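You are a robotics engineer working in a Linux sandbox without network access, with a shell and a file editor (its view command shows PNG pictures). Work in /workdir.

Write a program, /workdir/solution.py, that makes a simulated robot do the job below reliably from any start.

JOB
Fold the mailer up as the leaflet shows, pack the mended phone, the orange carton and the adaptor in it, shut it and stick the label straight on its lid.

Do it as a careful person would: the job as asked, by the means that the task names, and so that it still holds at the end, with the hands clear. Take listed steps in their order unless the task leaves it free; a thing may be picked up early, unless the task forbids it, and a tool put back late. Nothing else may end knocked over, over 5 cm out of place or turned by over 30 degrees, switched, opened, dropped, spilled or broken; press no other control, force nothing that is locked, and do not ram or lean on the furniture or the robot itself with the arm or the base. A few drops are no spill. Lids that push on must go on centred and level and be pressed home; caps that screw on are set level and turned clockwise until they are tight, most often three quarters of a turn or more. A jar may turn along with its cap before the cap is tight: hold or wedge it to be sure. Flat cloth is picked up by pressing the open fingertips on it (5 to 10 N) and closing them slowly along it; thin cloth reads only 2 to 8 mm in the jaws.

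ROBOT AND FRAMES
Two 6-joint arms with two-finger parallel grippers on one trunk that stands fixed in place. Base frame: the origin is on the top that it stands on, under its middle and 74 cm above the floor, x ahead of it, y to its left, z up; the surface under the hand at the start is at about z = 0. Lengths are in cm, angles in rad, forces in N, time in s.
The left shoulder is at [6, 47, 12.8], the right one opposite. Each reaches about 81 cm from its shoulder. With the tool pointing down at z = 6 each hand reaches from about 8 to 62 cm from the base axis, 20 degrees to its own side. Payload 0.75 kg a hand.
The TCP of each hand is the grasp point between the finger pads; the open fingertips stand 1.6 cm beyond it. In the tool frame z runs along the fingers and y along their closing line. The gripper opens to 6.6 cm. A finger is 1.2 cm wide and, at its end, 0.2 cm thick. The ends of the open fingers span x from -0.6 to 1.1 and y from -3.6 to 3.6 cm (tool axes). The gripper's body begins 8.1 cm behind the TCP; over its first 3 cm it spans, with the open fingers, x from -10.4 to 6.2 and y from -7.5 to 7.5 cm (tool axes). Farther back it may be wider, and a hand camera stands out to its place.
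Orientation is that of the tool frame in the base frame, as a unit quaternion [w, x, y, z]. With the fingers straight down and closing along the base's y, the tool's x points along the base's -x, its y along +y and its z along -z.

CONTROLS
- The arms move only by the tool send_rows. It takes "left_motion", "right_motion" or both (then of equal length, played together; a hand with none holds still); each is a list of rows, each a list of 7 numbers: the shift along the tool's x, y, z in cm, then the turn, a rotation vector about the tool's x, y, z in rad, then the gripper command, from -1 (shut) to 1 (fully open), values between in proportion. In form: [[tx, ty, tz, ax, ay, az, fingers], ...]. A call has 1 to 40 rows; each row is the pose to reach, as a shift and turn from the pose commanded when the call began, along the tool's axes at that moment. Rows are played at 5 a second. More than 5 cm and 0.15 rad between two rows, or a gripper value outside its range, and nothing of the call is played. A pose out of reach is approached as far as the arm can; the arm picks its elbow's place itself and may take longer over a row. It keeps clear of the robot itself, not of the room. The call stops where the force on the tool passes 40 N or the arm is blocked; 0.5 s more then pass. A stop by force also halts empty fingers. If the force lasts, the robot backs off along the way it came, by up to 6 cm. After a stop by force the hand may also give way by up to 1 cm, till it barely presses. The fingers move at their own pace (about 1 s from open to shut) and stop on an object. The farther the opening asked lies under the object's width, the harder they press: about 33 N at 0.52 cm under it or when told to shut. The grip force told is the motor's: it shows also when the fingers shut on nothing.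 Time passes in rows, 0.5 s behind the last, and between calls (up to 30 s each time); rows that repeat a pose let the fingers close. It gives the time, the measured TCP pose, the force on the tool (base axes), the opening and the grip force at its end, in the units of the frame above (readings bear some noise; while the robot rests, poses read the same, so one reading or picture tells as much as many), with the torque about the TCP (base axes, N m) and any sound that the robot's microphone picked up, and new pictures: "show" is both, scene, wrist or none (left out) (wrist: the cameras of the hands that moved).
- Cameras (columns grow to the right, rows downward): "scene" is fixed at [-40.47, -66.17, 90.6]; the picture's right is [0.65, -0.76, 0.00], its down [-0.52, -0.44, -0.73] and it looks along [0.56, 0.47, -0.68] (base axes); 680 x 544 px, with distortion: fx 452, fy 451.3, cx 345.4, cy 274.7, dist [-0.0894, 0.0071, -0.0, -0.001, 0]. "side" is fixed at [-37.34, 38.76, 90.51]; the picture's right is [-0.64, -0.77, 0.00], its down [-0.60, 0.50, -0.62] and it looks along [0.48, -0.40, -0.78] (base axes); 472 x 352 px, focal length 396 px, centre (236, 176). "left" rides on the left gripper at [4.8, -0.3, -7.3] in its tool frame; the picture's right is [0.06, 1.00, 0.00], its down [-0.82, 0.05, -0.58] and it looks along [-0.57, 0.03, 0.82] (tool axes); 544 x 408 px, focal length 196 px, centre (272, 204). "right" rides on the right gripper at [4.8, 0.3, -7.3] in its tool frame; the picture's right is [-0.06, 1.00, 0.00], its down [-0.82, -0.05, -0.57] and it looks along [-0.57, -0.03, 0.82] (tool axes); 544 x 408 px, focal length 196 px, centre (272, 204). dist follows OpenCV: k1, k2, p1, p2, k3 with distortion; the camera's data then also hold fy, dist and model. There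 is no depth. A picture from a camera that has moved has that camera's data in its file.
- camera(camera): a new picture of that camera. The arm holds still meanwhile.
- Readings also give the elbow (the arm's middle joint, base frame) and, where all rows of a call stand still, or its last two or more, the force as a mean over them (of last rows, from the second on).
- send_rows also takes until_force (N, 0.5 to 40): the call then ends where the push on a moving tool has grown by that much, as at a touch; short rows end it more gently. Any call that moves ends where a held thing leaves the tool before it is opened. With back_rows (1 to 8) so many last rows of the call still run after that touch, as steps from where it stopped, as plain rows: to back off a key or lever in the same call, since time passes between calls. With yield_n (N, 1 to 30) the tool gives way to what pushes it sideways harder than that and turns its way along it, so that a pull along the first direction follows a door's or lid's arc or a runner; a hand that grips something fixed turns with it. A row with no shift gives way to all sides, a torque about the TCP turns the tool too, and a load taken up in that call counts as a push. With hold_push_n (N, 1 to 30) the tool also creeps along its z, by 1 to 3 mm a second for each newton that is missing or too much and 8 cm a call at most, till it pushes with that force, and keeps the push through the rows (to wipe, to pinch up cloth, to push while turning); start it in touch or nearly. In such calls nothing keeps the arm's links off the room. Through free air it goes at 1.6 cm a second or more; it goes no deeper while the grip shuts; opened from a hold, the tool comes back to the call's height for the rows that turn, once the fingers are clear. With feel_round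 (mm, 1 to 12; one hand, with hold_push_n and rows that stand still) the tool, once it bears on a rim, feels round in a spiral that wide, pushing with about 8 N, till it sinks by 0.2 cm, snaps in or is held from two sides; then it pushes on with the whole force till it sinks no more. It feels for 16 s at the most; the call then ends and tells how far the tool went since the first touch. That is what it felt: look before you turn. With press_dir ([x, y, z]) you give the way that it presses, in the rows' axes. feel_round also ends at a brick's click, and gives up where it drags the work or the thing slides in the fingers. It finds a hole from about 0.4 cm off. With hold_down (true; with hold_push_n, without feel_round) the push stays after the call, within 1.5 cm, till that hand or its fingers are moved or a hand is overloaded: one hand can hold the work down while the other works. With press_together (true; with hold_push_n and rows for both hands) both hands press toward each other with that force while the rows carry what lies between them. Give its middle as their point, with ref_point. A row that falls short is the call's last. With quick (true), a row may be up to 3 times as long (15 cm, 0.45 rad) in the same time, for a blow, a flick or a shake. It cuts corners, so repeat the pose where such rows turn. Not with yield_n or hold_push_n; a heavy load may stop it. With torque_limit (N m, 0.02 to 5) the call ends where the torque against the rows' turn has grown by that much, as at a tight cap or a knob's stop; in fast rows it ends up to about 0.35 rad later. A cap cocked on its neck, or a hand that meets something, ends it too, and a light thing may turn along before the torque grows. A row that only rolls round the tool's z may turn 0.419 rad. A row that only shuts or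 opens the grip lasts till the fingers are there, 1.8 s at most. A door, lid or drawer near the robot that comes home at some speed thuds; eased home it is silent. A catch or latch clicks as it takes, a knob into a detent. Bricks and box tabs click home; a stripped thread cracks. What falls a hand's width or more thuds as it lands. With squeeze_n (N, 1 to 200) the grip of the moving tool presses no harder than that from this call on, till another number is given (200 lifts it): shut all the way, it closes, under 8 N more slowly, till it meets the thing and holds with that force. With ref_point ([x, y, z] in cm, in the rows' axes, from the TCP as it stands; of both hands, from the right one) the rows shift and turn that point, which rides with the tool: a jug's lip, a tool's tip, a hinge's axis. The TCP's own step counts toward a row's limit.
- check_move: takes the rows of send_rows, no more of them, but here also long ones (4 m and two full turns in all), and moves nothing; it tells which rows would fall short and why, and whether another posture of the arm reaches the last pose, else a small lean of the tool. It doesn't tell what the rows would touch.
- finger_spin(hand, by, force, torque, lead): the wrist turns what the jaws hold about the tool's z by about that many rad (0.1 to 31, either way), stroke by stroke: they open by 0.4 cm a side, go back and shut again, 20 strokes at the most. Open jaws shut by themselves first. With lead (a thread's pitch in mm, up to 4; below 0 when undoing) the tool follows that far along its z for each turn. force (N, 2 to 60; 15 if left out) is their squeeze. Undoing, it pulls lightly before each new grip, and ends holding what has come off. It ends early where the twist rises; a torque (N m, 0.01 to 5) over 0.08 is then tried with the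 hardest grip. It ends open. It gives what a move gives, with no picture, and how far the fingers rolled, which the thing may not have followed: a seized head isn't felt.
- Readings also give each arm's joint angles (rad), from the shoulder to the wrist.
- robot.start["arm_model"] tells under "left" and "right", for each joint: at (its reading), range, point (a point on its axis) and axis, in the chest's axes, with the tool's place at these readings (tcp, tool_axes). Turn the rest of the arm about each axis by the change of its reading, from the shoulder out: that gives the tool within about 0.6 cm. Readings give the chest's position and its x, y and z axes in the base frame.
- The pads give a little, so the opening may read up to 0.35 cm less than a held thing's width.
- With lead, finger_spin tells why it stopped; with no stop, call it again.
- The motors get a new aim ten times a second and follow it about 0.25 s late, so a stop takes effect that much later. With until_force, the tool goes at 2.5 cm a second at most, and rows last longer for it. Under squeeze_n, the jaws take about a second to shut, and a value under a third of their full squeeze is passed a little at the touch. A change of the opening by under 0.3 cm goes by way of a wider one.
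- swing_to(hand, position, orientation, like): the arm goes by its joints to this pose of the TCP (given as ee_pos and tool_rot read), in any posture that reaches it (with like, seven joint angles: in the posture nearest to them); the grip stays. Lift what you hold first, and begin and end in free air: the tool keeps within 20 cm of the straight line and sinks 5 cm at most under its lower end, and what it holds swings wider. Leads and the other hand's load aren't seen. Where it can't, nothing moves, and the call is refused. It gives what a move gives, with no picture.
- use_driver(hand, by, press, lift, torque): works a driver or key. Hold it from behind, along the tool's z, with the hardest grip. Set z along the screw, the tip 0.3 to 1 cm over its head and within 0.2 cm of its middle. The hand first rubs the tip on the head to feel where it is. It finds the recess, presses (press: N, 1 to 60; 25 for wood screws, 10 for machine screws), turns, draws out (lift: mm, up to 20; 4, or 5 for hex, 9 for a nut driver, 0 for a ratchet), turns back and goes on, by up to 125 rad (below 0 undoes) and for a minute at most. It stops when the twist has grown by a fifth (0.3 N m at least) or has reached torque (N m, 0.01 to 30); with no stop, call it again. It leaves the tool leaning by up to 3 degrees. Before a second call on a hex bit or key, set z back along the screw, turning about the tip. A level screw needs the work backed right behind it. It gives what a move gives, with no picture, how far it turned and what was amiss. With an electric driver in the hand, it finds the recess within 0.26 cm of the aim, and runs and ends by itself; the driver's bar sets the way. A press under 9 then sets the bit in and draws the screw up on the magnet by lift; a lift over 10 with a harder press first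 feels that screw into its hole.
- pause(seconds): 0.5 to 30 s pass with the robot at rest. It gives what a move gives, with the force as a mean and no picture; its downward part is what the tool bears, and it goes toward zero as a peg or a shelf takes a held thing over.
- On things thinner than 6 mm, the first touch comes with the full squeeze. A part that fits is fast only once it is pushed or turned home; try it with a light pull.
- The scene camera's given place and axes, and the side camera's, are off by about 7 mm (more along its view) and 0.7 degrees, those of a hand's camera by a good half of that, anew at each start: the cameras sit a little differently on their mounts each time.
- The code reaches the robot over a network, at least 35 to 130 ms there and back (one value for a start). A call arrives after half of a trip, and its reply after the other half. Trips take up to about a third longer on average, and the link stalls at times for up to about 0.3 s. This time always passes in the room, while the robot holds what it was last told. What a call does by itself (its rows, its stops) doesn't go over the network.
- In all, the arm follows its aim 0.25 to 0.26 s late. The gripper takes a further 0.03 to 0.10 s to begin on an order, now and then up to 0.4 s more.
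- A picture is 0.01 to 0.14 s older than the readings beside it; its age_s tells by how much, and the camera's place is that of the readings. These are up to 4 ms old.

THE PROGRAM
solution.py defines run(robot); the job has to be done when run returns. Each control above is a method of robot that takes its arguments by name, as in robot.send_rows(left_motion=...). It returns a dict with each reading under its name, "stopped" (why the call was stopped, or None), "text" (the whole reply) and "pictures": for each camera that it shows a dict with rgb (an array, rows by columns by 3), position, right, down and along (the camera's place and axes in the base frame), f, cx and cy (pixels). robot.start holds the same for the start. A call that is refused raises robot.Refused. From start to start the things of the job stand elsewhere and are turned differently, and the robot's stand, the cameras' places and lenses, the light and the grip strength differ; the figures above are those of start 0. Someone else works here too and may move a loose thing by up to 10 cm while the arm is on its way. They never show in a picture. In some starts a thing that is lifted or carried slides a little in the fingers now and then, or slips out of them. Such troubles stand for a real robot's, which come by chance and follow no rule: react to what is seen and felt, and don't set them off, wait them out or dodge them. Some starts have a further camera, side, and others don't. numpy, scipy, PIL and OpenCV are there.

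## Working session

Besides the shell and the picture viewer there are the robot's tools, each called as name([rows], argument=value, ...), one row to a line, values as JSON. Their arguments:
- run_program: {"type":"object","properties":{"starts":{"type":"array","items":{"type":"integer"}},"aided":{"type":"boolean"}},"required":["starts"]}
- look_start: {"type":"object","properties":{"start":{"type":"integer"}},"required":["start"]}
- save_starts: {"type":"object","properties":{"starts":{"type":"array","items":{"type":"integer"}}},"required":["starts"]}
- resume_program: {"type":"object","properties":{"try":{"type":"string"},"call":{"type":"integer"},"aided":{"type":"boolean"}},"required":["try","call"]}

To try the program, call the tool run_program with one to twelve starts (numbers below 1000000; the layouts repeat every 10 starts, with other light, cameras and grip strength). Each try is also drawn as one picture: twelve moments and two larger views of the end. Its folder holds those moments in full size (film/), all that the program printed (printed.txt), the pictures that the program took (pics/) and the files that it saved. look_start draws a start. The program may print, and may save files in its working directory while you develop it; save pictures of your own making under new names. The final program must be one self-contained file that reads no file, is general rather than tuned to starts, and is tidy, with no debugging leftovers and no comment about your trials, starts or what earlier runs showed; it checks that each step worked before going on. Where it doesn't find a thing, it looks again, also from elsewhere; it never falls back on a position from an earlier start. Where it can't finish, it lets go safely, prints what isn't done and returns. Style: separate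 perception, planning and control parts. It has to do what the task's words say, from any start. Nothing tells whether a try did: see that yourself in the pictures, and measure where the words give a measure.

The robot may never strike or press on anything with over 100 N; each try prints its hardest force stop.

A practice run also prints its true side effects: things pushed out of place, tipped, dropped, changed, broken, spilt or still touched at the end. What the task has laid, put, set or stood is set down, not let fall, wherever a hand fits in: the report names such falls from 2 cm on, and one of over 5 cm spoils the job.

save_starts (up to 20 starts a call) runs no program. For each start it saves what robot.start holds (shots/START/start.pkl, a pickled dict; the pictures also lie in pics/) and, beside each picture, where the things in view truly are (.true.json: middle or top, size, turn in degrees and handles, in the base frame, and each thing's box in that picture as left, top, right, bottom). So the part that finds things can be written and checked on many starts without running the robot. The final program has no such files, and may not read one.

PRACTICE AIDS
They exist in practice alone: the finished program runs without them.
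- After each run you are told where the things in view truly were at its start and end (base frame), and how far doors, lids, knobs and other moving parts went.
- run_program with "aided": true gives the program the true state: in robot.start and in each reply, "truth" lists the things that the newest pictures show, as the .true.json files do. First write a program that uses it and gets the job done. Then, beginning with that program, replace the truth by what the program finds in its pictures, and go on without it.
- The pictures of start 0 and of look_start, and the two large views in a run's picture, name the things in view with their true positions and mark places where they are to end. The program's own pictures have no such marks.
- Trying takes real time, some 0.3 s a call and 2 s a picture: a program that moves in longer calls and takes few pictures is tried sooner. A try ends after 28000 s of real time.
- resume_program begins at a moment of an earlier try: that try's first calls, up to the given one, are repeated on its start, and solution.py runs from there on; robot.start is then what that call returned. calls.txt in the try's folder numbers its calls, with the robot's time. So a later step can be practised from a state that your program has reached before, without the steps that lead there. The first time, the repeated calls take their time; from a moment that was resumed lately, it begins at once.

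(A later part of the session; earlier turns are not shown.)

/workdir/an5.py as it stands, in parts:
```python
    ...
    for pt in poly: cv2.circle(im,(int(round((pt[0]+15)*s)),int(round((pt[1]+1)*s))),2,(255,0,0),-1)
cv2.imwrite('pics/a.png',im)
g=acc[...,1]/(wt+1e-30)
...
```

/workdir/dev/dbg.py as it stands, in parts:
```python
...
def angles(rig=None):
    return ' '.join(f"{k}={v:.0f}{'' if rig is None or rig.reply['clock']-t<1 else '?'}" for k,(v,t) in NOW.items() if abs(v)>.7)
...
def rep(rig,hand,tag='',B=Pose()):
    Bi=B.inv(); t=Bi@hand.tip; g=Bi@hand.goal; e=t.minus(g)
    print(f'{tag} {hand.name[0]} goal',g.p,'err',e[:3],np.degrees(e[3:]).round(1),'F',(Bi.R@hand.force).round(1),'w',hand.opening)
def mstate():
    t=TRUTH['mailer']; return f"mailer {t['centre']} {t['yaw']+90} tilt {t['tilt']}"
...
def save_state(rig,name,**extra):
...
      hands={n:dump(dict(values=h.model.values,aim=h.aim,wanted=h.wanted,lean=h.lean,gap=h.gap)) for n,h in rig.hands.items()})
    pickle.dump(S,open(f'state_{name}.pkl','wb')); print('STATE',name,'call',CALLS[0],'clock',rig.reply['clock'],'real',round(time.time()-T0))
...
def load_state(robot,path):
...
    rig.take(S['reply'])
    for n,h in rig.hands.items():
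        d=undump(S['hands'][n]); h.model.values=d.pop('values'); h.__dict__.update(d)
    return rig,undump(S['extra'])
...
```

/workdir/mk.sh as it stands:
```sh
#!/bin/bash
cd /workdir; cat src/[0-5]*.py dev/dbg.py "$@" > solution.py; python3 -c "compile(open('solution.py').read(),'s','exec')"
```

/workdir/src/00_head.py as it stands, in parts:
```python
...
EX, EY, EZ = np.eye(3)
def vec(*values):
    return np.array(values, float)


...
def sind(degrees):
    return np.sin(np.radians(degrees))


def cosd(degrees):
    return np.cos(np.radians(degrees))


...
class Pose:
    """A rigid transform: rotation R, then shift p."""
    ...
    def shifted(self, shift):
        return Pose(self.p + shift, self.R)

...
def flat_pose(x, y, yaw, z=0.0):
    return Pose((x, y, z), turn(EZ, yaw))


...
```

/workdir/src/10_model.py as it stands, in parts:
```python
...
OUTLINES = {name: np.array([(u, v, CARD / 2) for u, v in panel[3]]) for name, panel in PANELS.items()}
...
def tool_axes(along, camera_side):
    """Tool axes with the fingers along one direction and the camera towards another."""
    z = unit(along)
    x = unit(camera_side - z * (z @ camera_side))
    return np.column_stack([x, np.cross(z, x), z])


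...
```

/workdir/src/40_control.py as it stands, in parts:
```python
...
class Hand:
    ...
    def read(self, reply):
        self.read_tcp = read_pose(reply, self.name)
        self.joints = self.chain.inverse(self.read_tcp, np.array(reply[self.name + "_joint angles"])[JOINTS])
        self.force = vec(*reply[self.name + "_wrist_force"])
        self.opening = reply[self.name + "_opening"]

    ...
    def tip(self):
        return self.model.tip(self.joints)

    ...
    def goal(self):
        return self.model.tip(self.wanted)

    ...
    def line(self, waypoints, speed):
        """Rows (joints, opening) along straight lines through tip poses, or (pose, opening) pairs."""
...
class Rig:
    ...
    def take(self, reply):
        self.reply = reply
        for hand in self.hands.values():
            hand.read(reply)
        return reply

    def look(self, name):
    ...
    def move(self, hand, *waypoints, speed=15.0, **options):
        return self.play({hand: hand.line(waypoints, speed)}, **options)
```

```bash
cd /workdir && cat src/40_control.py dev/dbg.py dev/e5.py
```

```text
# =============================================================================
# Control
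# =============================================================================

HANDS = {"left": 1, "right": -1}
ROW_TIME = 0.2


def read_pose(reply, hand):
    w, x, y, z = reply[hand + "_tool_rot"]
    return Pose(reply[hand + "_ee_pos"], Rotation.from_quat([x, y, z, w]).as_matrix())


class Hand:
    """One arm: its model, its latest readings, what it was told and what is wanted of it."""

    def __init__(self, start, name):
        self.name, self.side = name, HANDS[name]
        self.chain = Chain(start, name)
        camera = View(start["pictures"][name], name).pose
        self.model = ArmModel(self.chain, read_pose(start, name).inv() @ camera)
        self.read(start)
        self.accept_place()
        self.gap = self.opening

    def read(self, reply):
        self.read_tcp = read_pose(reply, self.name)
        self.joints = self.chain.inverse(self.read_tcp, np.array(reply[self.name + "_joint angles"])[JOINTS])
        self.force = vec(*reply[self.name + "_wrist_force"])
        self.opening = reply[self.name + "_opening"]

    def accept_place(self):
        """After a stop the robot aims at where it stands."""
        self.aim, self.wanted = self.read_tcp, self.joints.copy()
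        self.lean = np.zeros(6)

    @property
    def tip(self):
        return self.model.tip(self.joints)

    @property
    def goal(self):
        return self.model.tip(self.wanted)

    def aim_for(self, joints):
        """The TCP pose to command so that the joints, with their sag and friction, get to these angles."""
        step = joints - self.wanted
        self.lean = np.where(np.abs(step) > 3e-4, np.sign(step), self.lean)
        self.wanted = joints
        sag, play = self.chain.sag_and_play(joints)
        return self.chain.forward(joints - sag + self.lean * play)

    def line(self, waypoints, speed):
        """Rows (joints, opening) along straight lines through tip poses, or (pose, opening) pairs."""
        rows, pose, joints, gap = [], self.goal, self.wanted, self.gap
        for waypoint in waypoints:
            end, end_gap = waypoint if isinstance(waypoint, tuple) else (waypoint, gap)
            delta = end.minus(pose)
            count = int(max(np.linalg.norm(delta[:3]) / min(speed * ROW_TIME, 3.0), np.linalg.norm(delta[3:]) / 0.1,
                            abs(end_gap - gap) / 1.4)) + 1
            for k in range(1, count + 1):
                joints = self.model.joints_for(pose.nudged(delta * k / count), joints)
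                rows.append((joints, gap + (end_gap - gap) * k / count))
            pose, gap = end, end_gap
        return rows


class Rig:
    """Both arms and the cameras."""

    def __init__(self, robot):
        self.robot = robot
        self.hands = {name: Hand(robot.start, name) for name in HANDS}
        self.left, self.right = self.hands["left"], self.hands["right"]
        self.reply = robot.start

    def take(self, reply):
        self.reply = reply
        for hand in self.hands.values():
            hand.read(reply)
        return reply

    def look(self, name):
        picture = self.robot.camera(camera=name)["pictures"][name]
        if name not in HANDS:
            return View(picture, name)
        hand = self.hands[name]
        view = View(picture, name, hand.joints, hand.opening)
        view.pose = hand.model.camera(hand.joints)
        return view

    def swing(self, hand, tip, seed=None):
        """Goes through free air by the joints; this also makes the commanded pose known."""
        joints = hand.model.joints_for(tip, hand.wanted if seed is None else seed)
        hand.aim = hand.aim_for(joints)
        x, y, z, w = Rotation.from_matrix(hand.aim.R).as_quat().tolist()
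        reply = self.take(self.robot.swing_to(hand=hand.name, position=hand.aim.p.tolist(), orientation=[w, x, y, z],
                                              like=np.insert(joints, 2, 0.0).tolist()))
        if reply["stopped"]:
            hand.accept_place()
        return not reply["stopped"]

    def play(self, paths, **options):
        """Plays rows for one hand or both together. Tells whether they ran to their end."""
        rows, last = [], {hand: hand.aim for hand in paths}
        for k in range(max(len(path) for path in paths.values())):
            row = {hand: path[min(k, len(path) - 1)] for hand, path in paths.items()}
            aims = {hand: hand.aim_for(joints) for hand, (joints, _) in row.items()}
            steps = {hand: aims[hand].minus(last[hand]) for hand in paths}
            parts = int(max(max(np.linalg.norm(d[:3]) / 4.8, np.linalg.norm(d[3:]) / 0.145) for d in steps.values())) + 1
            rows += [{hand: (last[hand].nudged(steps[hand] * i / parts), row[hand][1]) for hand in paths}
                     for i in range(1, parts + 1)]
            last = aims
        for first in range(0, len(rows), 40):
            motions = {}
            for hand in paths:
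                to_tool, motion = hand.aim.inv(), []
                for row in rows[first:first + 40]:
                    hand.aim, hand.gap = row[hand]
                    step = to_tool @ hand.aim
                    grip = float(np.clip(2 * hand.gap / FULL_OPENING - 1, -1, 1))
                    motion.append([*step.p.tolist(), *logm(step.R).tolist(), grip])
                motions[hand.name + "_motion"] = motion
            if self.take(self.robot.send_rows(**motions, **options))["stopped"]:
                for hand in paths:
                    hand.accept_place()
                return False
        return True

    def move(self, hand, *waypoints, speed=15.0, **options):
        return self.play({hand: hand.line(waypoints, speed)}, **options)

import pickle, time, os
np.set_printoptions(precision=2, suppress=True, linewidth=200)
TRUTH={}; T0=time.time(); CALLS=[0]
SHORT={'mailer lid':'lid','mailer tuck flap':'tuck','mailer back wall':'back','mailer front wall':'front'}
for _s,_n in(('left','L'),('right','R')):
    for _a,_b in(('lid wing','wing'),('back ear','backear'),('front ear','frontear'),('inner wall','inner'),('outer wall','outer'),('wall top','top')): SHORT[f'mailer {_s} {_a}']=_b+_n
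NOW={}
CLOCK=[0]
def _note(reply):
    CLOCK[0]=reply.get('clock',CLOCK[0])
    odd=[l for l in reply['text'].split('\n') if l and not l.startswith(('taken','clock','left_','right_','chest','left joints allow','right joints allow'))]
    if odd: print('   >> call',CALLS[0],' | '.join(odd)[:300])
    for t in reply.get('truth') or []:
        TRUTH[t['name']]=t
        if 'now' in t: NOW[SHORT[t['name']]]=(t['now'],CLOCK[0])
class Spy:
    def __init__(s,r): s._r=r; s.start=r.start; s.Refused=r.Refused
    def __getattr__(s,n):
        f=getattr(s._r,n)
        def g(**kw):
            r=f(**kw); CALLS[0]+=1; _note(r); return r
        return g
def angles(rig=None):
    return ' '.join(f"{k}={v:.0f}{'' if rig is None or rig.reply['clock']-t<1 else '?'}" for k,(v,t) in NOW.items() if abs(v)>.7)
def true_angles(): return {k:v for k,(v,t) in NOW.items()}
def rep(rig,hand,tag='',B=Pose()):
    Bi=B.inv(); t=Bi@hand.tip; g=Bi@hand.goal; e=t.minus(g)
    print(f'{tag} {hand.name[0]} goal',g.p,'err',e[:3],np.degrees(e[3:]).round(1),'F',(Bi.R@hand.force).round(1),'w',hand.opening)
def mstate():
    t=TRUTH['mailer']; return f"mailer {t['centre']} {t['yaw']+90} tilt {t['tilt']}"
def overlay(view,M,ang,name,sc=1,pose=None):
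    im=cv2.resize(cv2.cvtColor(view.rgb,cv2.COLOR_RGB2BGR),None,fx=sc,fy=sc,interpolation=cv2.INTER_CUBIC)
    for n,P in panel_poses(ang).items():
        X=M@P@OUTLINES[n]
        if (view.depth(X,pose)<1).any(): continue
        cv2.polylines(im,[np.round(((view.project(X,pose)+.5)*sc-.5)*16).astype(np.int32)],True,(255,255,0),1,cv2.LINE_AA,4)
    if name: cv2.imwrite(name,im)
    return im
def dump(o):
    return {k:(('Pose',v.p,v.R) if isinstance(v,Pose) else v) for k,v in o.items()}
def undump(o):
    return {k:(Pose(v[1],v[2]) if isinstance(v,tuple) and len(v)==3 and isinstance(v[0],str) and v[0]=='Pose' else v) for k,v in o.items()}
def save_state(rig,name,**extra):
    S=dict(reply={k:v for k,v in rig.reply.items() if k!='pictures'},calls=CALLS[0],start={k:v for k,v in FIRST[0].items()},extra=dump(extra),now=dict(NOW),truth=dict(TRUTH),
      hands={n:dump(dict(values=h.model.values,aim=h.aim,wanted=h.wanted,lean=h.lean,gap=h.gap)) for n,h in rig.hands.items()})
    pickle.dump(S,open(f'state_{name}.pkl','wb')); print('STATE',name,'call',CALLS[0],'clock',rig.reply['clock'],'real',round(time.time()-T0))
FIRST=[]
def new_rig(robot):
    FIRST.append(robot.start); _note(robot.start); return Rig(Spy(robot))
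def load_state(robot,path):
    S=pickle.load(open('/workdir/runs/'+path,'rb')); FIRST.append(S['start']); CALLS[0]=S['calls']; CLOCK[0]=S['reply']['clock']; NOW.update(S['now']); TRUTH.update(S['truth'])
    rig=Rig.__new__(Rig); rig.robot=Spy(robot); rig.hands={n:Hand(S['start'],n) for n in HANDS}; rig.left,rig.right=rig.hands['left'],rig.hands['right']
    rig.take(S['reply'])
    for n,h in rig.hands.items():
        d=undump(S['hands'][n]); h.model.values=d.pop('values'); h.__dict__.update(d)
    return rig,undump(S['extra'])
def park_pose(hand): return Pose((26,hand.side*30,27),tool_axes(-EZ,vec(-1,hand.side,0)))
def calibrate(rig):
    start=rig.robot.start
    blank,score=find_blank([View(start['pictures'][n],n) for n in('scene','side') if n in start['pictures']])
    cal=Calibration({n:h.model for n,h in rig.hands.items()},blank)
    for hand in rig.hands.values(): rig.swing(hand,park_pose(hand))
    for hand in rig.hands.values():
        s=hand.side; c=vec(max(blank.p[0],18),blank.p[1],0); views=[]
        for shift,along,cam in (((4,4,20),(0,0,-1),(-1,0,0)),((4,12,12),(0.55,-0.2,-1),(-0.5,1,0)),((12,4,15),(0,0,-1),(0.6,1,0)),((6,12,11),(-0.55,-0.3,-1),(1,0.6,0)),((8,-4,13),(0,-0.6,-1),(-1,0,0))):
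            m=vec(1,s,1)
            rig.move(hand,Pose(c+m*shift,tool_axes(m*along,m*cam)),speed=20); 
            views.append(rig.look(hand.name))
        print('fingers',cal.add_fingers(hand.name,views),hand.model.values[11:14])
        for v in views:
            ok=cal.add_blank(v,2.0 if not cal.sightings else 1.0); mis=cal.solve()
        print(mis)
        rig.move(hand,hand.goal.shifted(10*EZ),park_pose(hand),speed=20)
    for h in rig.hands.values(): print(np.degrees(h.model.values[:6]),h.model.values[6:9],np.degrees(h.model.values[9:11]),h.model.values[11:14])
    print(cal.blank.p,cal.blank.yaw,mstate())
    return cal
def run(robot):
    rig,S=load_state(robot,'008_start4/state_cal.pkl'); B=S['B']; L,R=rig.left,rig.right
    H=B@Pose((0,-3,.3),tool_axes(vec(0,.5,-1),vec(0,-1,0)))
    rig.move(R,H.shifted(10*EZ),H.shifted(EZ)); rig.move(R,H.shifted(-.5*EZ),speed=3); rep(rig,R,'hold',B)
    for tilt in (35,15,50):
        A=tool_axes(vec(0,-sind(tilt),-cosd(tilt)),vec(-1,0,0))
        def at(v,z,**k): rig.move(L,B@Pose((0,v,z),A),speed=3); rep(rig,L,'',B)
        rig.move(L,(B@Pose((0,25.8,8),A),0),B@Pose((0,25.8,1),A))
        at(25.8,-.3); at(25.8,-.5); z0=L.tip.p[2]; at(25.8,z0+.05); at(25.3,z0+.03); at(25,z0+.03); at(24.7,z0+.03); at(24.4,z0+.03)
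        for v,z in((24.4,.4),(24.3,1.2),(22,3)):
            at(v,z)
        rig.look('right'); print(angles(rig),mstate())
        if NOW['innerL'][0]>2 or NOW['outerL'][0]>2: break
    save_state(rig,'a',B=B)
```

```bash
cd /workdir && cat src/20_vision.py && cut -c1-220 runs/010_start4/printed.txt | head -40
```

```text
# =============================================================================
# Perception
# =============================================================================

CARD_OVER_TABLE = 0.36  # in log(green / red)


class View:
    """A picture with its lens, its camera's pose and a few colour measures."""

    def __init__(self, picture, name, joints=None, opening=None):
        self.name, self.joints, self.opening = name, joints, opening
        self.rgb = picture["rgb"]
        axes = np.array([picture["right"], picture["down"], picture["along"]], float).T
        self.pose = Pose(picture["position"], Rotation.from_matrix(axes).as_matrix())
        self.focal = vec(picture["f"], picture.get("fy", picture["f"]))
        self.centre = vec(picture["cx"], picture["cy"]) - 0.5
        self.dist = None if picture.get("dist") is None else np.array(picture["dist"], float)
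        smooth = cv2.GaussianBlur(self.rgb.astype(np.float32), (0, 0), 0.7) + 4
        self.red = smooth[..., 0]
        self.green = np.log(smooth[..., 1] / self.red)
        self.blue = np.log(smooth[..., 2] / self.red)

    def project(self, points, pose=None):
        pose = pose or self.pose
        local = (np.asarray(points, float) - pose.p) @ pose.R
        x = local[..., :2] / np.maximum(local[..., 2:], 0.3)
        if self.dist is not None:
            k1, k2, p1, p2, k3 = self.dist
            r2 = np.minimum((x * x).sum(-1, keepdims=True), 2.0)
            x = (x * (1 + k1 * r2 + k2 * r2 ** 2 + k3 * r2 ** 3)
                 + 2 * x[..., :1] * x[..., 1:] * [p1, p2] + (r2 + 2 * x * x) * [p2, p1])
        return x * self.focal + self.centre

    def depth(self, points, pose=None):
        pose = pose or self.pose
        return (np.asarray(points, float) - pose.p) @ pose.R[:, 2]

    def normals(self, points, along, outward, pose=None):
        """Pixels of edge points, and the edges' outward normals in the picture."""
        pixels = self.project(points, pose)
        tangent = self.project(points + 0.05 * along, pose) - pixels
        tangent /= np.linalg.norm(tangent, axis=1, keepdims=True) + 1e-9
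        normal = np.c_[tangent[:, 1], -tangent[:, 0]]
        side = ((self.project(points + 0.05 * outward, pose) - pixels) * normal).sum(1)
        return pixels, normal * np.sign(side)[:, None]


def sample(image, pixels, outside=np.nan):
    return map_coordinates(image, [pixels[..., 1], pixels[..., 0]], order=1, cval=outside)


def best_step(response, offsets):
    """For each row of edge responses: the strongest one's offset, and its strength."""
    rows = np.arange(len(response))
    liking = np.exp(-0.5 * (offsets / offsets[-1]) ** 2)
    k = np.clip((response * liking).argmax(1), 1, len(offsets) - 2)
    a, b, c = response[rows, k - 1], response[rows, k], response[rows, k + 1]
    fraction = np.clip(0.5 * (a - c) / np.minimum(a - 2 * b + c, -1e-6), -1, 1)
    return offsets[k] + fraction * (offsets[1] - offsets[0]), b


def robust_fit(residuals, x, noise, prior_information, rounds=4):
    """Gauss-Newton with outliers played down and a zero-mean prior on x."""
    for _ in range(rounds):
        r, jac = jacobian(residuals, x)
        weight = 0.25 / noise ** 2 / (1 + (r / (2 * noise)) ** 2) ** 2
        information = jac.T @ (jac * weight[:, None])
        x = x - np.linalg.solve(information + prior_information, jac.T @ (weight * r) + prior_information @ x)
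    return x, information, residuals(x)


# ---- the hand camera's mount, from the fingers that it sees ----

def finger_edges(opening):
    """Points on the fingers' outlines in the TCP frame, with the edges' directions and outsides."""
    rows = []
    for s in (1, -1):
        inner, outer = opening / 2 + 0.05, opening / 2 + FINGER_END
        rows += [((x, s * inner, 0), (1, 0, 0), (0, -s, 1)) for x in np.linspace(-0.25, 0.25, 5)]
        for start, along, outward, length in (((-0.5, s * inner, 0), (-0.306, s * 0.073, -1), (-1, -s, 0), 3.5),
                                              ((0.5, s * outer, 0), (0.233, s * 0.343, -1), (1, s * 0.3, 0.5), 2.5)):
            rows += [(start + t * vec(*along), along, outward) for t in np.linspace(0.4, length, 10)]
    points, along, outward = (np.array(column, float) for column in zip(*rows))
    return TIP @ points, along, outward


def fit_mount(views, mount):
    """The mount's error, from pictures taken with the fingers open."""
    view = views[0]
    red = np.max([v.red for v in views], axis=0)
    points, along, outward = finger_edges(view.opening)
    prior = np.diag(ArmModel.SPREAD[11:] ** -2.0)
    best = None
    for lead in (0.0, 1.3, -1.3):
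        x = np.r_[lead * mount.R[:, 2], 0, 0, 0]
        for reach, noise in ((30, 8), (24, 4), (12, 2), (6, 1), (3, 0.5), (3, 0.3)):
            pixels, normal = view.normals(points, along, outward, mount.nudged(x))
            offsets = np.arange(-reach - 1, reach + 1.1, 0.5)
            profile = sample(red, pixels[:, None] + normal[:, None] * offsets[:, None], 0)
            offset, strength = best_step(profile[:, 4:] - profile[:, :-4], offsets[2:-2])
            found, normal = pixels + normal * offset[:, None], normal * (strength > 20)[:, None]
            x, _, r = robust_fit(lambda d: ((view.project(points, mount.nudged(d)) - found) * normal).sum(1),
                                 x, noise, prior)
        share = np.mean((np.abs(r) < 0.8) & (strength > 20))
        if best is None or share > best[1]:
            best = x, share
    return best


# ---- the flat blank ----

def top_view(view, centre, half, scale, z):
    """Pixels of the picture that show a square of the plane at height z."""
    ticks = np.arange(-half, half, 1 / scale)
    grid = np.stack(np.broadcast_arrays(centre[0] + ticks[None, :], centre[1] + ticks[:, None], z), -1)
    pixels = view.project(grid)
    pixels[view.depth(grid) < 2] = -10
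    return pixels


def table_tone(green):
    """The table's log(green / red), from a mix of table and card pixels."""
    bins = np.arange(-1.0, 0.3, 0.02)
    counts = np.convolve(np.histogram(green, bins)[0], [1, 2, 3, 2, 1], "same").astype(float)
    gap = round(CARD_OVER_TABLE / 0.02)
    return bins[np.argmax(counts[:-gap] * (counts[gap:] + 0.01 * counts.max()))] + 0.01


def find_blank(views):
    """The flat blank's rough pose, by sliding its shape over the table. Also how well it fits."""
    centre, half, scale, size = vec(26, -4), 56, 2, 34
    evidence = 0
    for view in views:
        pixels = top_view(view, centre, half, scale, CARD)
        green, red = sample(view.green, pixels), sample(view.red, pixels, 0)
        lit = (red > 80) & np.isfinite(green)
        near = lit[(half - 28) * scale:(half + 28) * scale, (half - 28) * scale:(half + 28) * scale]
        if near.sum() < 2000:
            continue
        green = green - table_tone(green[(half - 28) * scale:(half + 28) * scale,
                                         (half - 28) * scale:(half + 28) * scale][near])
        evidence = evidence + lit * ((np.abs(green - CARD_OVER_TABLE) < 0.1) * 1.0 - (np.abs(green) < 0.15))
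    best = None
    for yaw in np.arange(-180, 180, 3.0):
        shape = np.zeros((2 * size * scale + 1,) * 2, np.uint8)
        for outline in OUTLINES.values():
            corners = ((flat_pose(size, size, yaw) @ outline)[:, :2] * scale * 16).round().astype(np.int32)
            cv2.fillPoly(shape, [corners], 1, shift=4)
        template = 2.0 * shape - cv2.dilate(shape, np.ones((13, 13)))
        scores = cv2.matchTemplate(np.float32(evidence), np.float32(template), cv2.TM_CCORR)
        _, score, _, place = cv2.minMaxLoc(scores)
        score /= np.abs(template).sum() * len(views)
        if best is None or score > best[1]:
            best = flat_pose(*(centre - half + size + vec(*place) / scale), yaw), score
    return best


def _edge_samples():
    rows = []
    for k, outline in enumerate(OUTLINES.values()):
        for a, b in zip(outline, np.roll(outline, -1, 0)):
            count = round(np.linalg.norm(b - a) / 0.6)
            rows += [(a + (b - a) * (i + 0.5) / count, unit(b - a), k) for i in range(count)]
    points, along, owner = (np.array(column) for column in zip(*rows))
    return points, along, np.cross(along, EZ), owner


EDGE_POINTS, EDGE_ALONG, EDGE_OUTWARD, EDGE_OWNER = _edge_samples()
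ON_RIM = np.array([not any(cv2.pointPolygonTest(np.float32(o[:, :2]), tuple(p[:2]), False) >= 0
                           for o in OUTLINES.values()) for p in EDGE_POINTS + 0.7 * EDGE_OUTWARD])


def fit_camera_to_blank(view, guess, spread):
    """The camera's pose in the flat blank's frame, the information on it, and the edge points matched."""
    rim, along, outward = EDGE_POINTS[ON_RIM], EDGE_ALONG[ON_RIM], EDGE_OUTWARD[ON_RIM]
    prior = np.diag(np.repeat([spread, spread / 25], 3) ** -2.0)
    x = np.zeros(6)
    for reach, noise in ((36, 10), (24, 6), (16, 3), (8, 1.5), (5, 0.7), (3, 0.4)):
        if reach > 8 + 20 * spread:
            continue
        pose = guess.nudged(x)
        points = rim - np.outer(np.sign(((pose.p - rim) * outward).sum(1)), EZ) * CARD / 2
        pixels, normal = view.normals(points, along, outward, pose)
        offsets = np.arange(-reach - 3, reach + 3.1, 0.5)
        line = pixels[:, None] + normal[:, None] * offsets[:, None]
        green, red = sample(view.green, line), sample(view.red, line, 0)
        drop = green[:, :-12] - green[:, 12:]
        plausible = (red[:, :-12] > 90) & (red[:, 12:] > 70) & (drop > 0.2) & (drop < 0.52)
        offset, strength = best_step(np.where(plausible, green[:, 4:-8] - green[:, 8:-4], 0), offsets[6:-6])
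        good = (strength > 0.1) & (view.depth(points, pose) > 3)
        if good.sum() < 30:
            return guess, np.zeros((6, 6)), 0
        found = pixels + normal * offset[:, None]
        x, information, r = robust_fit(
            lambda d: ((view.project(points[good], guess.nudged(d)) - found[good]) * normal[good]).sum(1),
            x, noise, prior)
    return guess.nudged(x), information, int((np.abs(r) < 1).sum())


class Calibration:
    """Joint estimate of both arms' errors and of the blank's pose, from pictures of the blank."""

    def __init__(self, models, blank):
        self.models, self.blank = models, blank
        self.mounts, self.sightings = {}, []

    def add_fingers(self, hand, views):
        model = self.models[hand]
        error, share = fit_mount(views, model.nominal_mount)
        if share > 0.6:
            self.mounts[hand] = model.values[11:] = error
        return share > 0.6

    def add_blank(self, view, spread):
        guess = self.blank.inv() @ self.models[view.name].camera(view.joints)
        pose, information, matched = fit_camera_to_blank(view, guess, spread)
        if matched >= 50:
            floor = np.diag(np.repeat([0.04, 0.0015], 3) ** 2)
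            whitening = np.linalg.cholesky(np.linalg.inv(np.linalg.inv(information + 1e-3 * np.eye(6)) + floor)).T
            self.sightings.append((view.name, view.joints, pose, whitening))
        return matched >= 50

    def solve(self):
        """Updates the models and the blank's pose; gives each sighting's misfit in standard deviations."""
        hands = list(self.models)

        def residuals(x):
            values = dict(zip(hands, x[3:].reshape(2, -1)))
            to_blank = flat_pose(*x[:3]).inv()
            seen = [whitening @ (to_blank @ self.models[hand].camera(joints, values[hand])).minus(pose)
                    for hand, joints, pose, whitening in self.sightings]
            mounts = [(values[hand][11:] - error) / np.repeat([0.04, 0.004], 3) for hand, error in self.mounts.items()]
            return np.concatenate(seen + mounts)

        x = np.r_[self.blank.p[:2], self.blank.yaw, np.concatenate([m.values for m in self.models.values()])]
        prior = np.diag(np.r_[[1e-6] * 3, np.tile(ArmModel.SPREAD ** -2.0, 2)])
        for tolerance in (100, 30, 8, 3, 3):
            r, jac = jacobian(residuals, x)
            weight = 1 / (1 + (r / tolerance) ** 2)
            x = x - np.linalg.solve(jac.T @ (jac * weight[:, None]) + prior, jac.T @ (weight * r) + prior @ x)
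        self.blank = flat_pose(*x[:3])
        for hand, values in zip(hands, x[3:].reshape(2, -1)):
            self.models[hand].values = values.copy()
        return np.sqrt((r[:6 * len(self.sightings)].reshape(-1, 6) ** 2).mean(1))

hold r goal [ 0.  -3.  -0.2] err [-0.04  0.18  0.62] [ 0.7  0.2 -0.4] F [-2.8 -7.5 18.4] w 6.54
 l goal [ 0.  25.8 -0.3] err [-0.03 -0.1   0.22] [-0.1 -0.4 -0.2] F [-2.4  5.3 11.8] w 0.0
 l goal [ 0.  25.8 -0.5] err [-0.03 -0.11  0.41] [-0.4 -0.3 -0.2] F [-7.9 16.  23.9] w 0.0
 l goal [ 0.   25.8  -0.04] err [ 0.08 -0.29  0.05] [-0.3  0.   0.2] F [-0.7  2.  -6. ] w 0.0
 l goal [-0.   25.3  -0.06] err [ 0.16 -0.2   0.12] [-0.5 -0.1  0.6] F [-4.9 11.1  6.5] w 0.0
 l goal [-0.   25.   -0.06] err [0.15 0.08 0.09] [-0.6 -0.2  0.2] F [-10.3  27.5  18.8] w 0.0
   >> call 33 stops so far: 1, the hardest at 40 N | stopped in row 1 (left hand): the force on the tool passed its limit at 40 N (the readings are from after the stop); the commanded pose is now the measured one
 l goal [ 0.17 25.08  0.03] err [0. 0. 0.] [0. 0. 0.] F [1.1 5.7 7.8] w 0.0
   >> call 34 stops so far: 1, the hardest at 40 N
 l goal [-0.   24.4  -0.06] err [ 0.38 -0.36  0.43] [-0.6 -0.2  0.2] F [-2.6  7.5  3.4] w 0.0
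   >> call 35 stops so far: 1, the hardest at 40 N
 l goal [ 0.  24.4  0.4] err [ 0.43 -0.44  0.57] [-0.9 -0.3  0.3] F [-0.3  0.3 -5. ] w 0.0
   >> call 36 stops so far: 1, the hardest at 40 N
 l goal [ 0.  24.3  1.2] err [ 0.25 -0.38  0.34] [-0.8 -0.3  0.4] F [-0.7  0.7 -5.8] w 0.0
   >> call 37 stops so far: 1, the hardest at 40 N
 l goal [ 0. 22.  3.] err [ 0.25 -0.43  0.58] [-0.6 -0.3  0.3] F [-0.5 -0.7 -5.3] w 0.0
 mailer [17.7, -6.8, 0.2] 0.0 tilt 0
   >> call 39 stops so far: 1, the hardest at 40 N
   >> call 40 stops so far: 1, the hardest at 40 N
 l goal [ 0.  25.8 -0.3] err [ 0.07 -0.43  0.5 ] [-0.9 -0.1 -0.2] F [ 0.6 -2.3  4.7] w 0.0
   >> call 41 stops so far: 1, the hardest at 40 N
 l goal [-0.  25.8 -0.5] err [ 0.12 -0.39  0.5 ] [-0.8 -0.1 -0.2] F [ 0.6 -2.2  5.2] w 0.0
   >> call 42 stops so far: 1, the hardest at 40 N
 l goal [ 0.   25.8   0.05] err [ 0.29 -0.34  0.49] [-0.4 -0.2  0.7] F [-0.5 -0.1 -8.3] w 0.0
   >> call 43 stops so far: 1, the hardest at 40 N
 l goal [-0.   25.3   0.03] err [ 0.19 -0.18  0.51] [-0.6 -0.2  0.4] F [-3.9  8.7  1.6] w 0.0
   >> call 44 stops so far: 1, the hardest at 40 N
 l goal [-0.   25.    0.03] err [ 0.09 -0.27  0.32] [-0.5 -0.2  0.4] F [-3.2  7.6  1.8] w 0.0
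   >> call 45 stops so far: 1, the hardest at 40 N
 l goal [-0.   24.7   0.03] err [ 0.15 -0.35  0.39] [-0.6 -0.2  0.3] F [-5.4  7.7  0.3] w 0.0
   >> call 46 stops so far: 1, the hardest at 40 N
 l goal [-0.   24.4   0.03] err [ 0.23 -0.3   0.35] [-0.5 -0.1  0.2] F [-3.2  7.1  1.5] w 0.0
   >> call 47 stops so far: 1, the hardest at 40 N
 l goal [-0.  24.4  0.4] err [ 0.21 -0.28  0.43] [-0.6 -0.1  0.3] F [ 1.  -0.4 -8.5] w 0.0
   >> call 48 stops so far: 1, the hardest at 40 N
 l goal [ 0.  24.3  1.2] err [ 0.3  -0.33  0.44] [-0.6 -0.2  0.5] F [ 0.5  0.3 -7.9] w 0.0
   >> call 49 stops so far: 1, the hardest at 40 N
 l goal [ 0. 22.  3.] err [ 0.21 -0.38  0.53] [-0.6 -0.1  0.5] F [-3.3  8.4 -1.3] w 0.0
 mailer [17.7, -6.8, 0.2] 0.0 tilt 0
   >> call 51 stops so far: 1, the hardest at 40 N
```

View /workdir/start0/pics/000_scene.png

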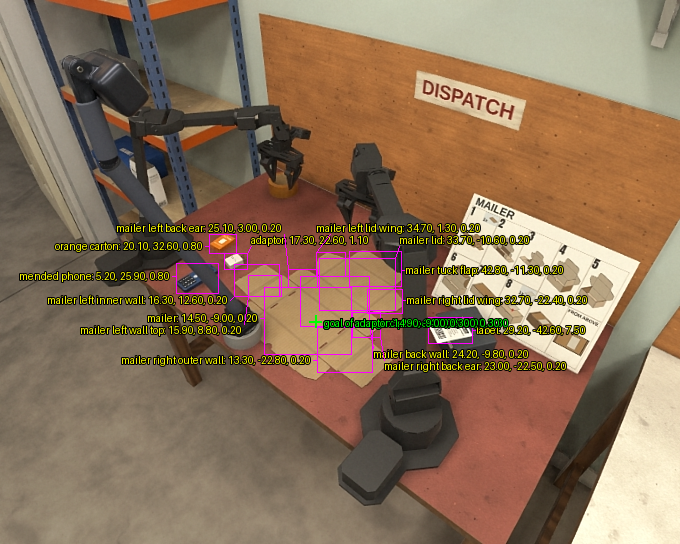

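```bash
cd /workdir && python3 - <<'E'
import re
s=open('dev/dbg.py').read()
s=s.replace("'right joints allow'))","'right joints allow','stops so far'))")
open('dev/dbg.py','w').write(s)
E
cat > dev/e6.py <<'E'
def run(robot):
    rig,S=load_state(robot,'008_start4/state_cal.pkl'); B=S['B']; L,R=rig.left,rig.right
    H=B@Pose((0,-3,.3),tool_axes(vec(0,.5,-1),vec(-1,0,0)))
    rig.move(R,(H.shifted(10*EZ),0),H.shifted(EZ)); rep(rig,R,'pre',B); rig.move(R,H.shifted(-.3*EZ),speed=3); rep(rig,R,'hold',B)
    tilt=20; gap=3.0
    A=tool_axes(vec(0,-sind(tilt),-cosd(tilt)),vec(-1,0,0))
    def P(v,z): return B@Pose(vec(0,v,z)-A[:,1]*gap/2,A)
    def at(v,z,**k): rig.move(L,P(v,z),speed=3); rep(rig,L,f'{v:.2f} {z:.2f}',B)
    rig.move(L,(P(25.6,8),gap),P(25.6,1)); rep(rig,L,'pre',B)
    at(25.6,-.2); z0=L.tip.p[2]-gap/2*sind(tilt); print('z0',z0)
    at(25.6,z0+.02); at(25.2,z0); at(24.9,z0); 
    for phi,r in ((0,6.65),(5,6.6),(12,6.55),(20,6.5),(30,6.45),(40,6.4),(50,6.3)):
        at(18.1+r*cosd(phi),z0+r*sind(phi)); rig.look('scene'); print(angles(rig),mstate())
    save_state(rig,'a',B=B)
    rig.move(L,L.goal.shifted(vec(0,4,1))); rig.look('scene'); print(angles(rig),mstate())
    rig.take(rig.robot.pause(seconds=5)); rig.look('scene'); print(angles(rig),mstate())
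    save_state(rig,'b',B=B)
E
./mk.sh dev/e6.py
```

```text
(no output)
```

resume_program(try="008_start4", call=24, aided=true)

```text
start 4: the program ran to its end; ended at 76 s after 25 calls; force stops 0; side effects: send box is still touched; picture: runs/011_start4/film.png
truly, at the start (base frame, cm): mailer middle [17.5, -6.2, 0.2], turned -90.0 degrees; mended phone middle [5.6, 23.2, 0.8], turned -80.0 degrees; mailer inside top [17.9, -6.2, 0.3], turned -90.0 degrees; orange carton middle [15.2, 32.7, 0.8], turned -48.0 degrees; adaptor middle [33.2, 15.6, 1.1], turned -78.0 degrees; label middle [29.4, -33.5, 7.5], turned -90.0 degrees; mailer lid middle [36.8, -6.2, 0.2], turned to -0.0 degrees (shut 90.0, open 0.0); mailer back wall middle [27.3, -6.2, 0.2], turned to -0.0 degrees (shut 90.0, open 0.0); mailer right lid wing middle [36.8, -18.0, 0.2], turned to 0.0 degrees (shut 90.0, open 0.0); mailer tuck flap middle [46.0, -6.2, 0.2], turned to -0.0 degrees (shut 90.0, open 0.0); mailer right back ear middle [27.1, -18.9, 0.2], turned to 0.0 degrees (shut 90.0, open 0.0); mailer left lid wing middle [36.8, 5.7, 0.2], turned to 0.0 degrees (shut 90.0, open 0.0); brown tape roll middle [54.5, 40.0, 2.4], turned -90.0 degrees; mailer left back ear middle [27.1, 6.6, 0.2], turned to 0.0 degrees (shut 90.0, open 0.0); mailer right outer wall middle [17.5, -20.1, 0.2], turned to 0.0 degrees (shut 90.0, open 0.0); label feeder middle [33.2, -33.4, 3.8], turned -90.0 degrees
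truly, at the end (base frame, cm): mailer middle [17.6, -6.2, 0.2], turned -90.0 degrees; mended phone middle [5.6, 23.2, 0.8], turned -80.0 degrees; mailer inside top [18.0, -6.2, 0.3], turned -90.0 degrees; orange carton middle [15.2, 32.7, 0.8], turned -48.0 degrees; adaptor middle [33.2, 15.6, 1.1], turned -78.0 degrees; label middle [29.4, -33.5, 7.5], turned -90.0 degrees; mailer left inner wall middle [17.6, 15.3, 1.0], turned to 13.7 degrees (shut 90.0, open 0.0); mailer right outer wall middle [17.5, -20.1, 0.2], turned to 0.0 degrees (shut 90.0, open 0.0); mailer back wall middle [27.3, -6.2, 0.2], turned to 0.0 degrees (shut 90.0, open 0.0); mailer front wall middle [7.9, -6.1, 0.2], turned to 0.0 degrees (shut 90.0, open 0.0); mailer left wall top middle [17.6, 11.6, 0.2], turned to -0.3 degrees (shut 90.0, open 0.0); mailer right back ear middle [27.1, -18.9, 0.2], turned to 0.0 degrees (shut 90.0, open 0.0); mailer right front ear middle [8.0, -18.9, 0.2], turned to 0.0 degrees (shut 90.0, open 0.0); mailer left outer wall middle [17.6, 7.7, 0.2], turned to 0.0 degrees (shut 90.0, open 0.0); mailer right wall top middle [17.5, -24.0, 0.2], turned to -0.0 degrees (shut 90.0, open 0.0); mailer left back ear middle [27.2, 6.6, 0.2], turned to 0.0 degrees (shut 90.0, open 0.0)
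truly, parts that move: mailer lid turns from 90 (shut) to 0 (open) degrees: -0 at the start, -0 to -0 on the way, -0 at the end; mailer back wall turns from 90 (shut) to 0 (open) degrees: -0 at the start, -0 to -0 on the way, 0 at the end; mailer right lid wing turns from 90 (shut) to 0 (open) degrees: 0 at the start, 0 to 0 on the way, 0 at the end; mailer tuck flap turns from 90 (shut) to 0 (open) degrees: -0 at the start, -0 to -0 on the way, -0 at the end; mailer right back ear turns from 90 (shut) to 0 (open) degrees: 0 at the start, 0 to 0 on the way, 0 at the end; mailer left lid wing turns from 90 (shut) to 0 (open) degrees: 0 at the start, 0 to 0 on the way, 0 at the end; mailer left back ear turns from 90 (shut) to 0 (open) degrees: 0 at the start, 0 to 0 on the way, 0 at the end; mailer right outer wall turns from 90 (shut) to 0 (open) degrees: 0 at the start, 0 to 0 on the way, 0 at the end
pre r goal [ 0.  -3.   1.3] err [-0.05  0.1   0.19] [-0.1  0.   0.4] F [0.4 1.1 4.5] w 0.0
hold r goal [ 0. -3.  0.] err [-0.    0.04  0.17] [-0.  -0.   0.1] F [0.2 0.9 6.3] w 0.0
pre l goal [ 0.   24.19  1.51] err [ 0.08 -0.08  0.12] [-0.2 -0.1 -0. ] F [ 1.6 -1.8  5.9] w 3.04
25.60 -0.20 l goal [ 0.   24.19  0.31] err [-0.07 -0.16  0.15] [-0.3  0.  -0.2] F [ 1.4  2.  13.7] w 3.04
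z0 -0.046684044671969405
25.60 -0.03 l goal [-0.   24.19  0.49] err [-0.06 -0.18  0.01] [-0.  -0.2 -0.1] F [-0.8 -0.1 -6.7] w 3.04
25.20 -0.05 l goal [-0.   23.79  0.47] err [ 0.08 -0.21  0.  ] [-0.3 -0.2  0. ] F [-4.7  8.7  1.5] w 3.04
24.90 -0.05 l goal [-0.   23.49  0.47] err [0.09 0.04 0.  ] [-0.2 -0.   0.1] F [-5.5 13.2  4.4] w 3.07
24.75 -0.05 l goal [-0.   23.34  0.47] err [0.12 0.18 0.  ] [ 0.1 -0.   0.1] F [-5.5 13.7  2.6] w 3.1
 mailer [17.5, -6.1, 0.2] 0.0 tilt 0
24.67 0.53 l goal [ 0.   23.27  1.04] err [ 0.14  0.26 -0.09] [0.5 0.2 0.4] F [ 0.3  4.  -8.3] w 3.07
outerL=2 mailer [17.5, -6.2, 0.2] 0.0 tilt 0
24.51 1.32 l goal [ 0.   23.1   1.83] err [ 0.13  0.35 -0.24] [0.8 0.4 0.3] F [-0.7  5.5 -7.3] w 3.13
innerL=2 topL=2 outerL=2 mailer [17.5, -6.2, 0.2] 0.0 tilt 0
24.21 2.18 l goal [ 0.   22.8   2.69] err [ 0.13  0.52 -0.36] [0.8 0.2 0.3] F [ 0.2  7.8 -8.1] w 3.13
innerL=5 topL=5 outerL=2 mailer [17.6, -6.2, 0.2] 0.0 tilt 0
23.69 3.18 l goal [ 0.   22.28  3.69] err [ 0.12  0.62 -0.28] [0.8 0.2 0.3] F [-1.2  9.2 -6. ] w 3.13
innerL=12 topL=12 mailer [17.6, -6.2, 0.2] 0.0 tilt 0
23.00 4.07 l goal [ 0.   21.59  4.58] err [ 0.15  0.78 -0.28] [1.  0.1 0.3] F [-2.1 13.9 -1.4] w 3.19
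innerL=19 topL=14 mailer [17.6, -6.2, 0.2] 0.0 tilt 0
22.15 4.78 l goal [ 0.   20.74  5.29] err [ 0.15  0.93 -0.2 ] [1.1 0.5 0.1] F [-7.3 25.4 10.3] w 3.22
innerL=37 topL=5 mailer [17.6, -6.2, 0.2] 0.0 tilt 0
STATE a call 45 clock 69.1 real 53
innerL=14 mailer [17.6, -6.2, 0.2] 0.0 tilt 0
innerL=14 mailer [17.6, -6.2, 0.2] 0.0 tilt 0
STATE b call 49 clock 76.1 real 68
```

```bash
cd /workdir
cat > lay.py <<'E'
import json,glob,pickle
exec(open('src/00_head.py').read()); exec(open('src/10_model.py').read())
ims=[]
for n in range(10):
    T={}
    for s in (n,n+10):
      for f in glob.glob(f'shots/{s}/**/*.true.json',recursive=True):
        d=json.load(open(f)); d=d if isinstance(d,list) else d.get('things',d)
        for t in d: T.setdefault(t['name'],t)
    if n==0: print({k:{a:b for a,b in v.items() if a!='box'} for k,v in T.items() if not k.startswith('mailer ')})
    sc=3.6; im=np.full((int(85*sc),int(125*sc),3),255,np.uint8)
    def px(P): P=np.atleast_2d(P); return np.round(np.c_[(62-P[:,1])*sc,(68-P[:,0])*sc]).astype(np.int32)
    m=T['mailer']; M=flat_pose(*m['centre'][:2],m['yaw']+90)
    for o in OUTLINES.values(): cv2.polylines(im,[px(M@o)],True,(60,110,160),1,cv2.LINE_AA)
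    for k,t in T.items():
        if k.startswith('mailer'): continue
        c=t.get('centre') or t.get('top'); s=t['size']; P=flat_pose(c[0],c[1],t['yaw'])
        cv2.polylines(im,[px(P@(np.array([[1,1,0],[1,-1,0],[-1,-1,0],[-1,1,0]])*s/2))],True,(200,0,0),1,cv2.LINE_AA)
    for c,r in(((0,0),4.7),((6,47),10),((6,-47),10)): cv2.circle(im,tuple(px(np.array(c))[0].tolist()),int(r*sc),(0,0,0),1)
    cv2.line(im,(0,int(8*sc)),(1000,int(8*sc)),(0,0,0))
    cv2.putText(im,f"{n}: {m['centre'][:2]} {m['yaw']+90:.0f}",(5,18),0,.5,(0,0,0)); cv2.rectangle(im,(0,0),(im.shape[1]-1,im.shape[0]-1),(0,0,0)); ims.append(im)
ims+= [ims[0]*0]*2
cv2.imwrite('pics/a.png',np.vstack([np.hstack(ims[i:i+3]) for i in range(0,12,3)]))
E
python3 lay.py
```

```text
{'mailer': {'name': 'mailer', 'centre': [14.5, -9.0, 0.2], 'size': [20.6, 12.3, 0.3], 'yaw': -95.0, 'tilt': 0, 'foot_top_z': [0.0, 0.3]}, 'mended phone': {'name': 'mended phone', 'centre': [5.2, 25.9, 0.8], 'size': [4.8, 11.4, 1.6], 'yaw': -93.0, 'tilt': 0, 'foot_top_z': [0.0, 1.6]}, 'orange carton': {'name': 'orange carton', 'centre': [20.1, 32.6, 0.8], 'size': [4.6, 6.6, 1.6], 'yaw': -87.0, 'tilt': 0, 'foot_top_z': [0.0, 1.6]}, 'adaptor': {'name': 'adaptor', 'centre': [17.3, 22.6, 1.1], 'size': [3.8, 6.4, 2.1], 'yaw': -102.0, 'tilt': 0, 'foot_top_z': [0.0, 2.1]}, 'label': {'name': 'label', 'centre': [29.2, -42.6, 7.5], 'size': [6.0, 9.0, 0.0], 'yaw': -127.0, 'tilt': 0, 'foot_top_z': [7.4, 7.6]}}
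```

View /workdir/pics/a.png

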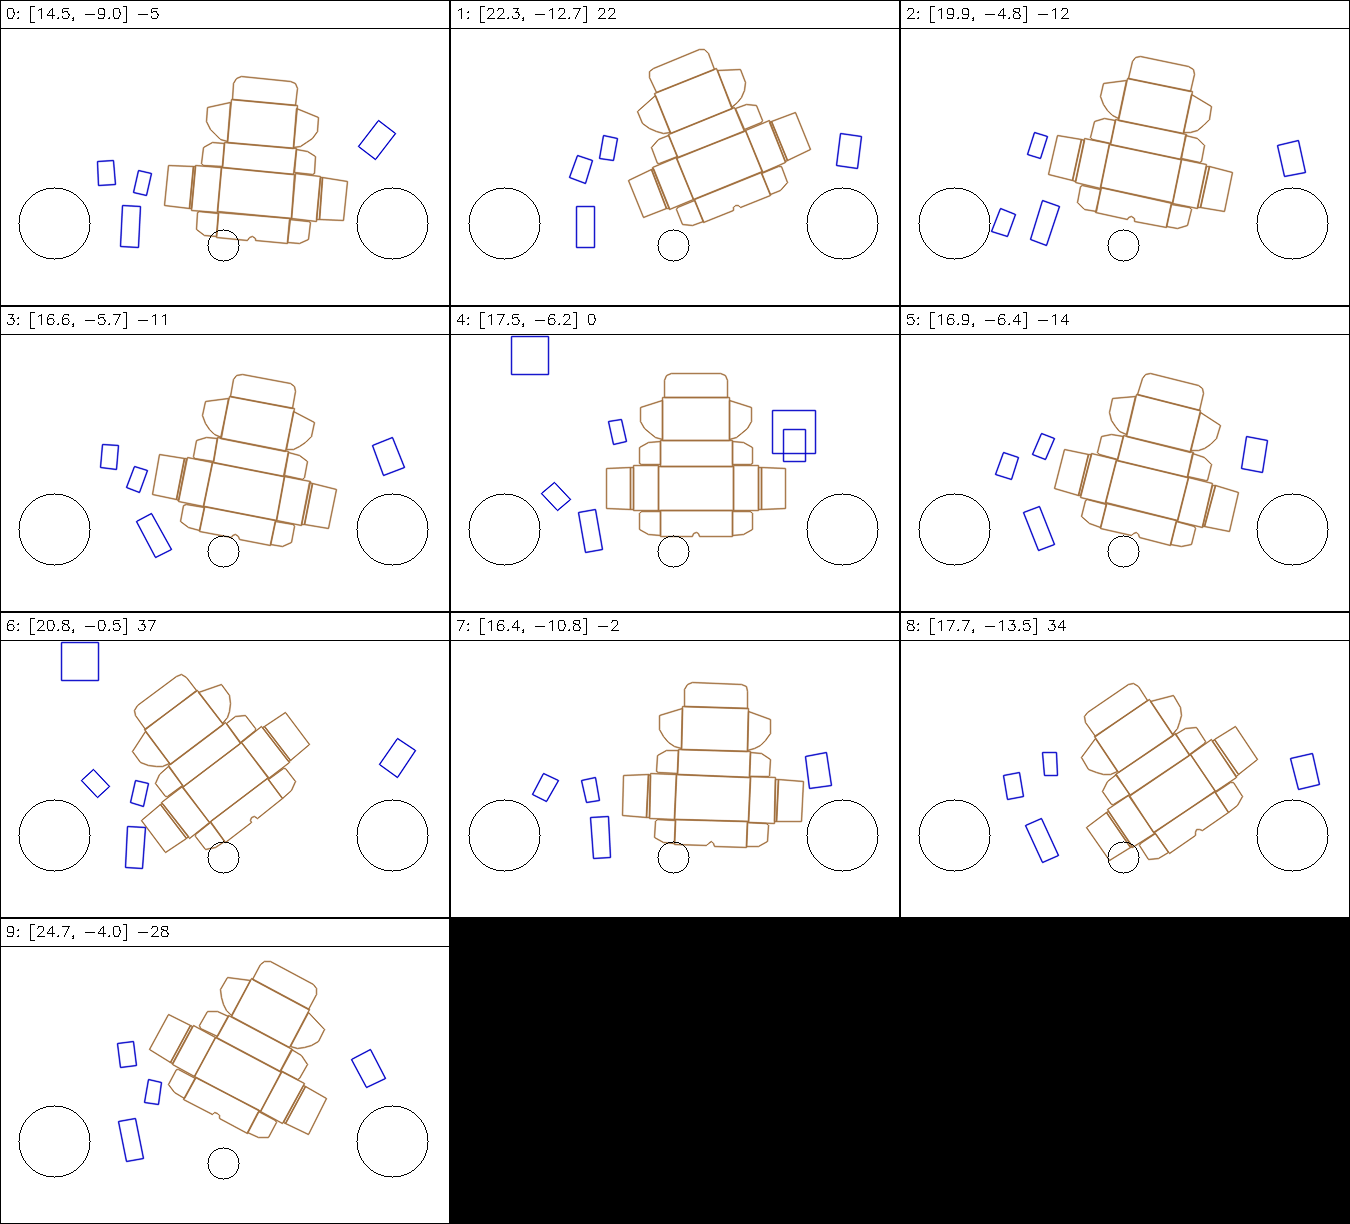

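```bash
cd /workdir && ls shots/8/pics shots/18/pics; python3 - <<'E'
import cv2,numpy as np,glob
ims=[]
for s in (8,18,7,6):
    f=glob.glob(f'shots/{s}/pics/*scene.png')[0]; im=cv2.imread(f)
    ims.append(cv2.resize(im[190:450,130:470],None,fx=2,fy=2,interpolation=cv2.INTER_CUBIC))
cv2.imwrite('pics/a.png',np.vstack([np.hstack(ims[:2]),np.hstack(ims[2:])]))
E
```

```text
shots/18/pics:
000_left.json
000_left.png
000_left.true.json
000_right.json
000_right.png
000_right.true.json
000_scene.json
000_scene.png
000_scene.true.json
000_side.json
000_side.png
000_side.true.json

shots/8/pics:
000_left.json
000_left.png
000_left.true.json
000_right.json
000_right.png
000_right.true.json
000_scene.json
000_scene.png
000_scene.true.json
000_side.json
000_side.png
000_side.true.json
```

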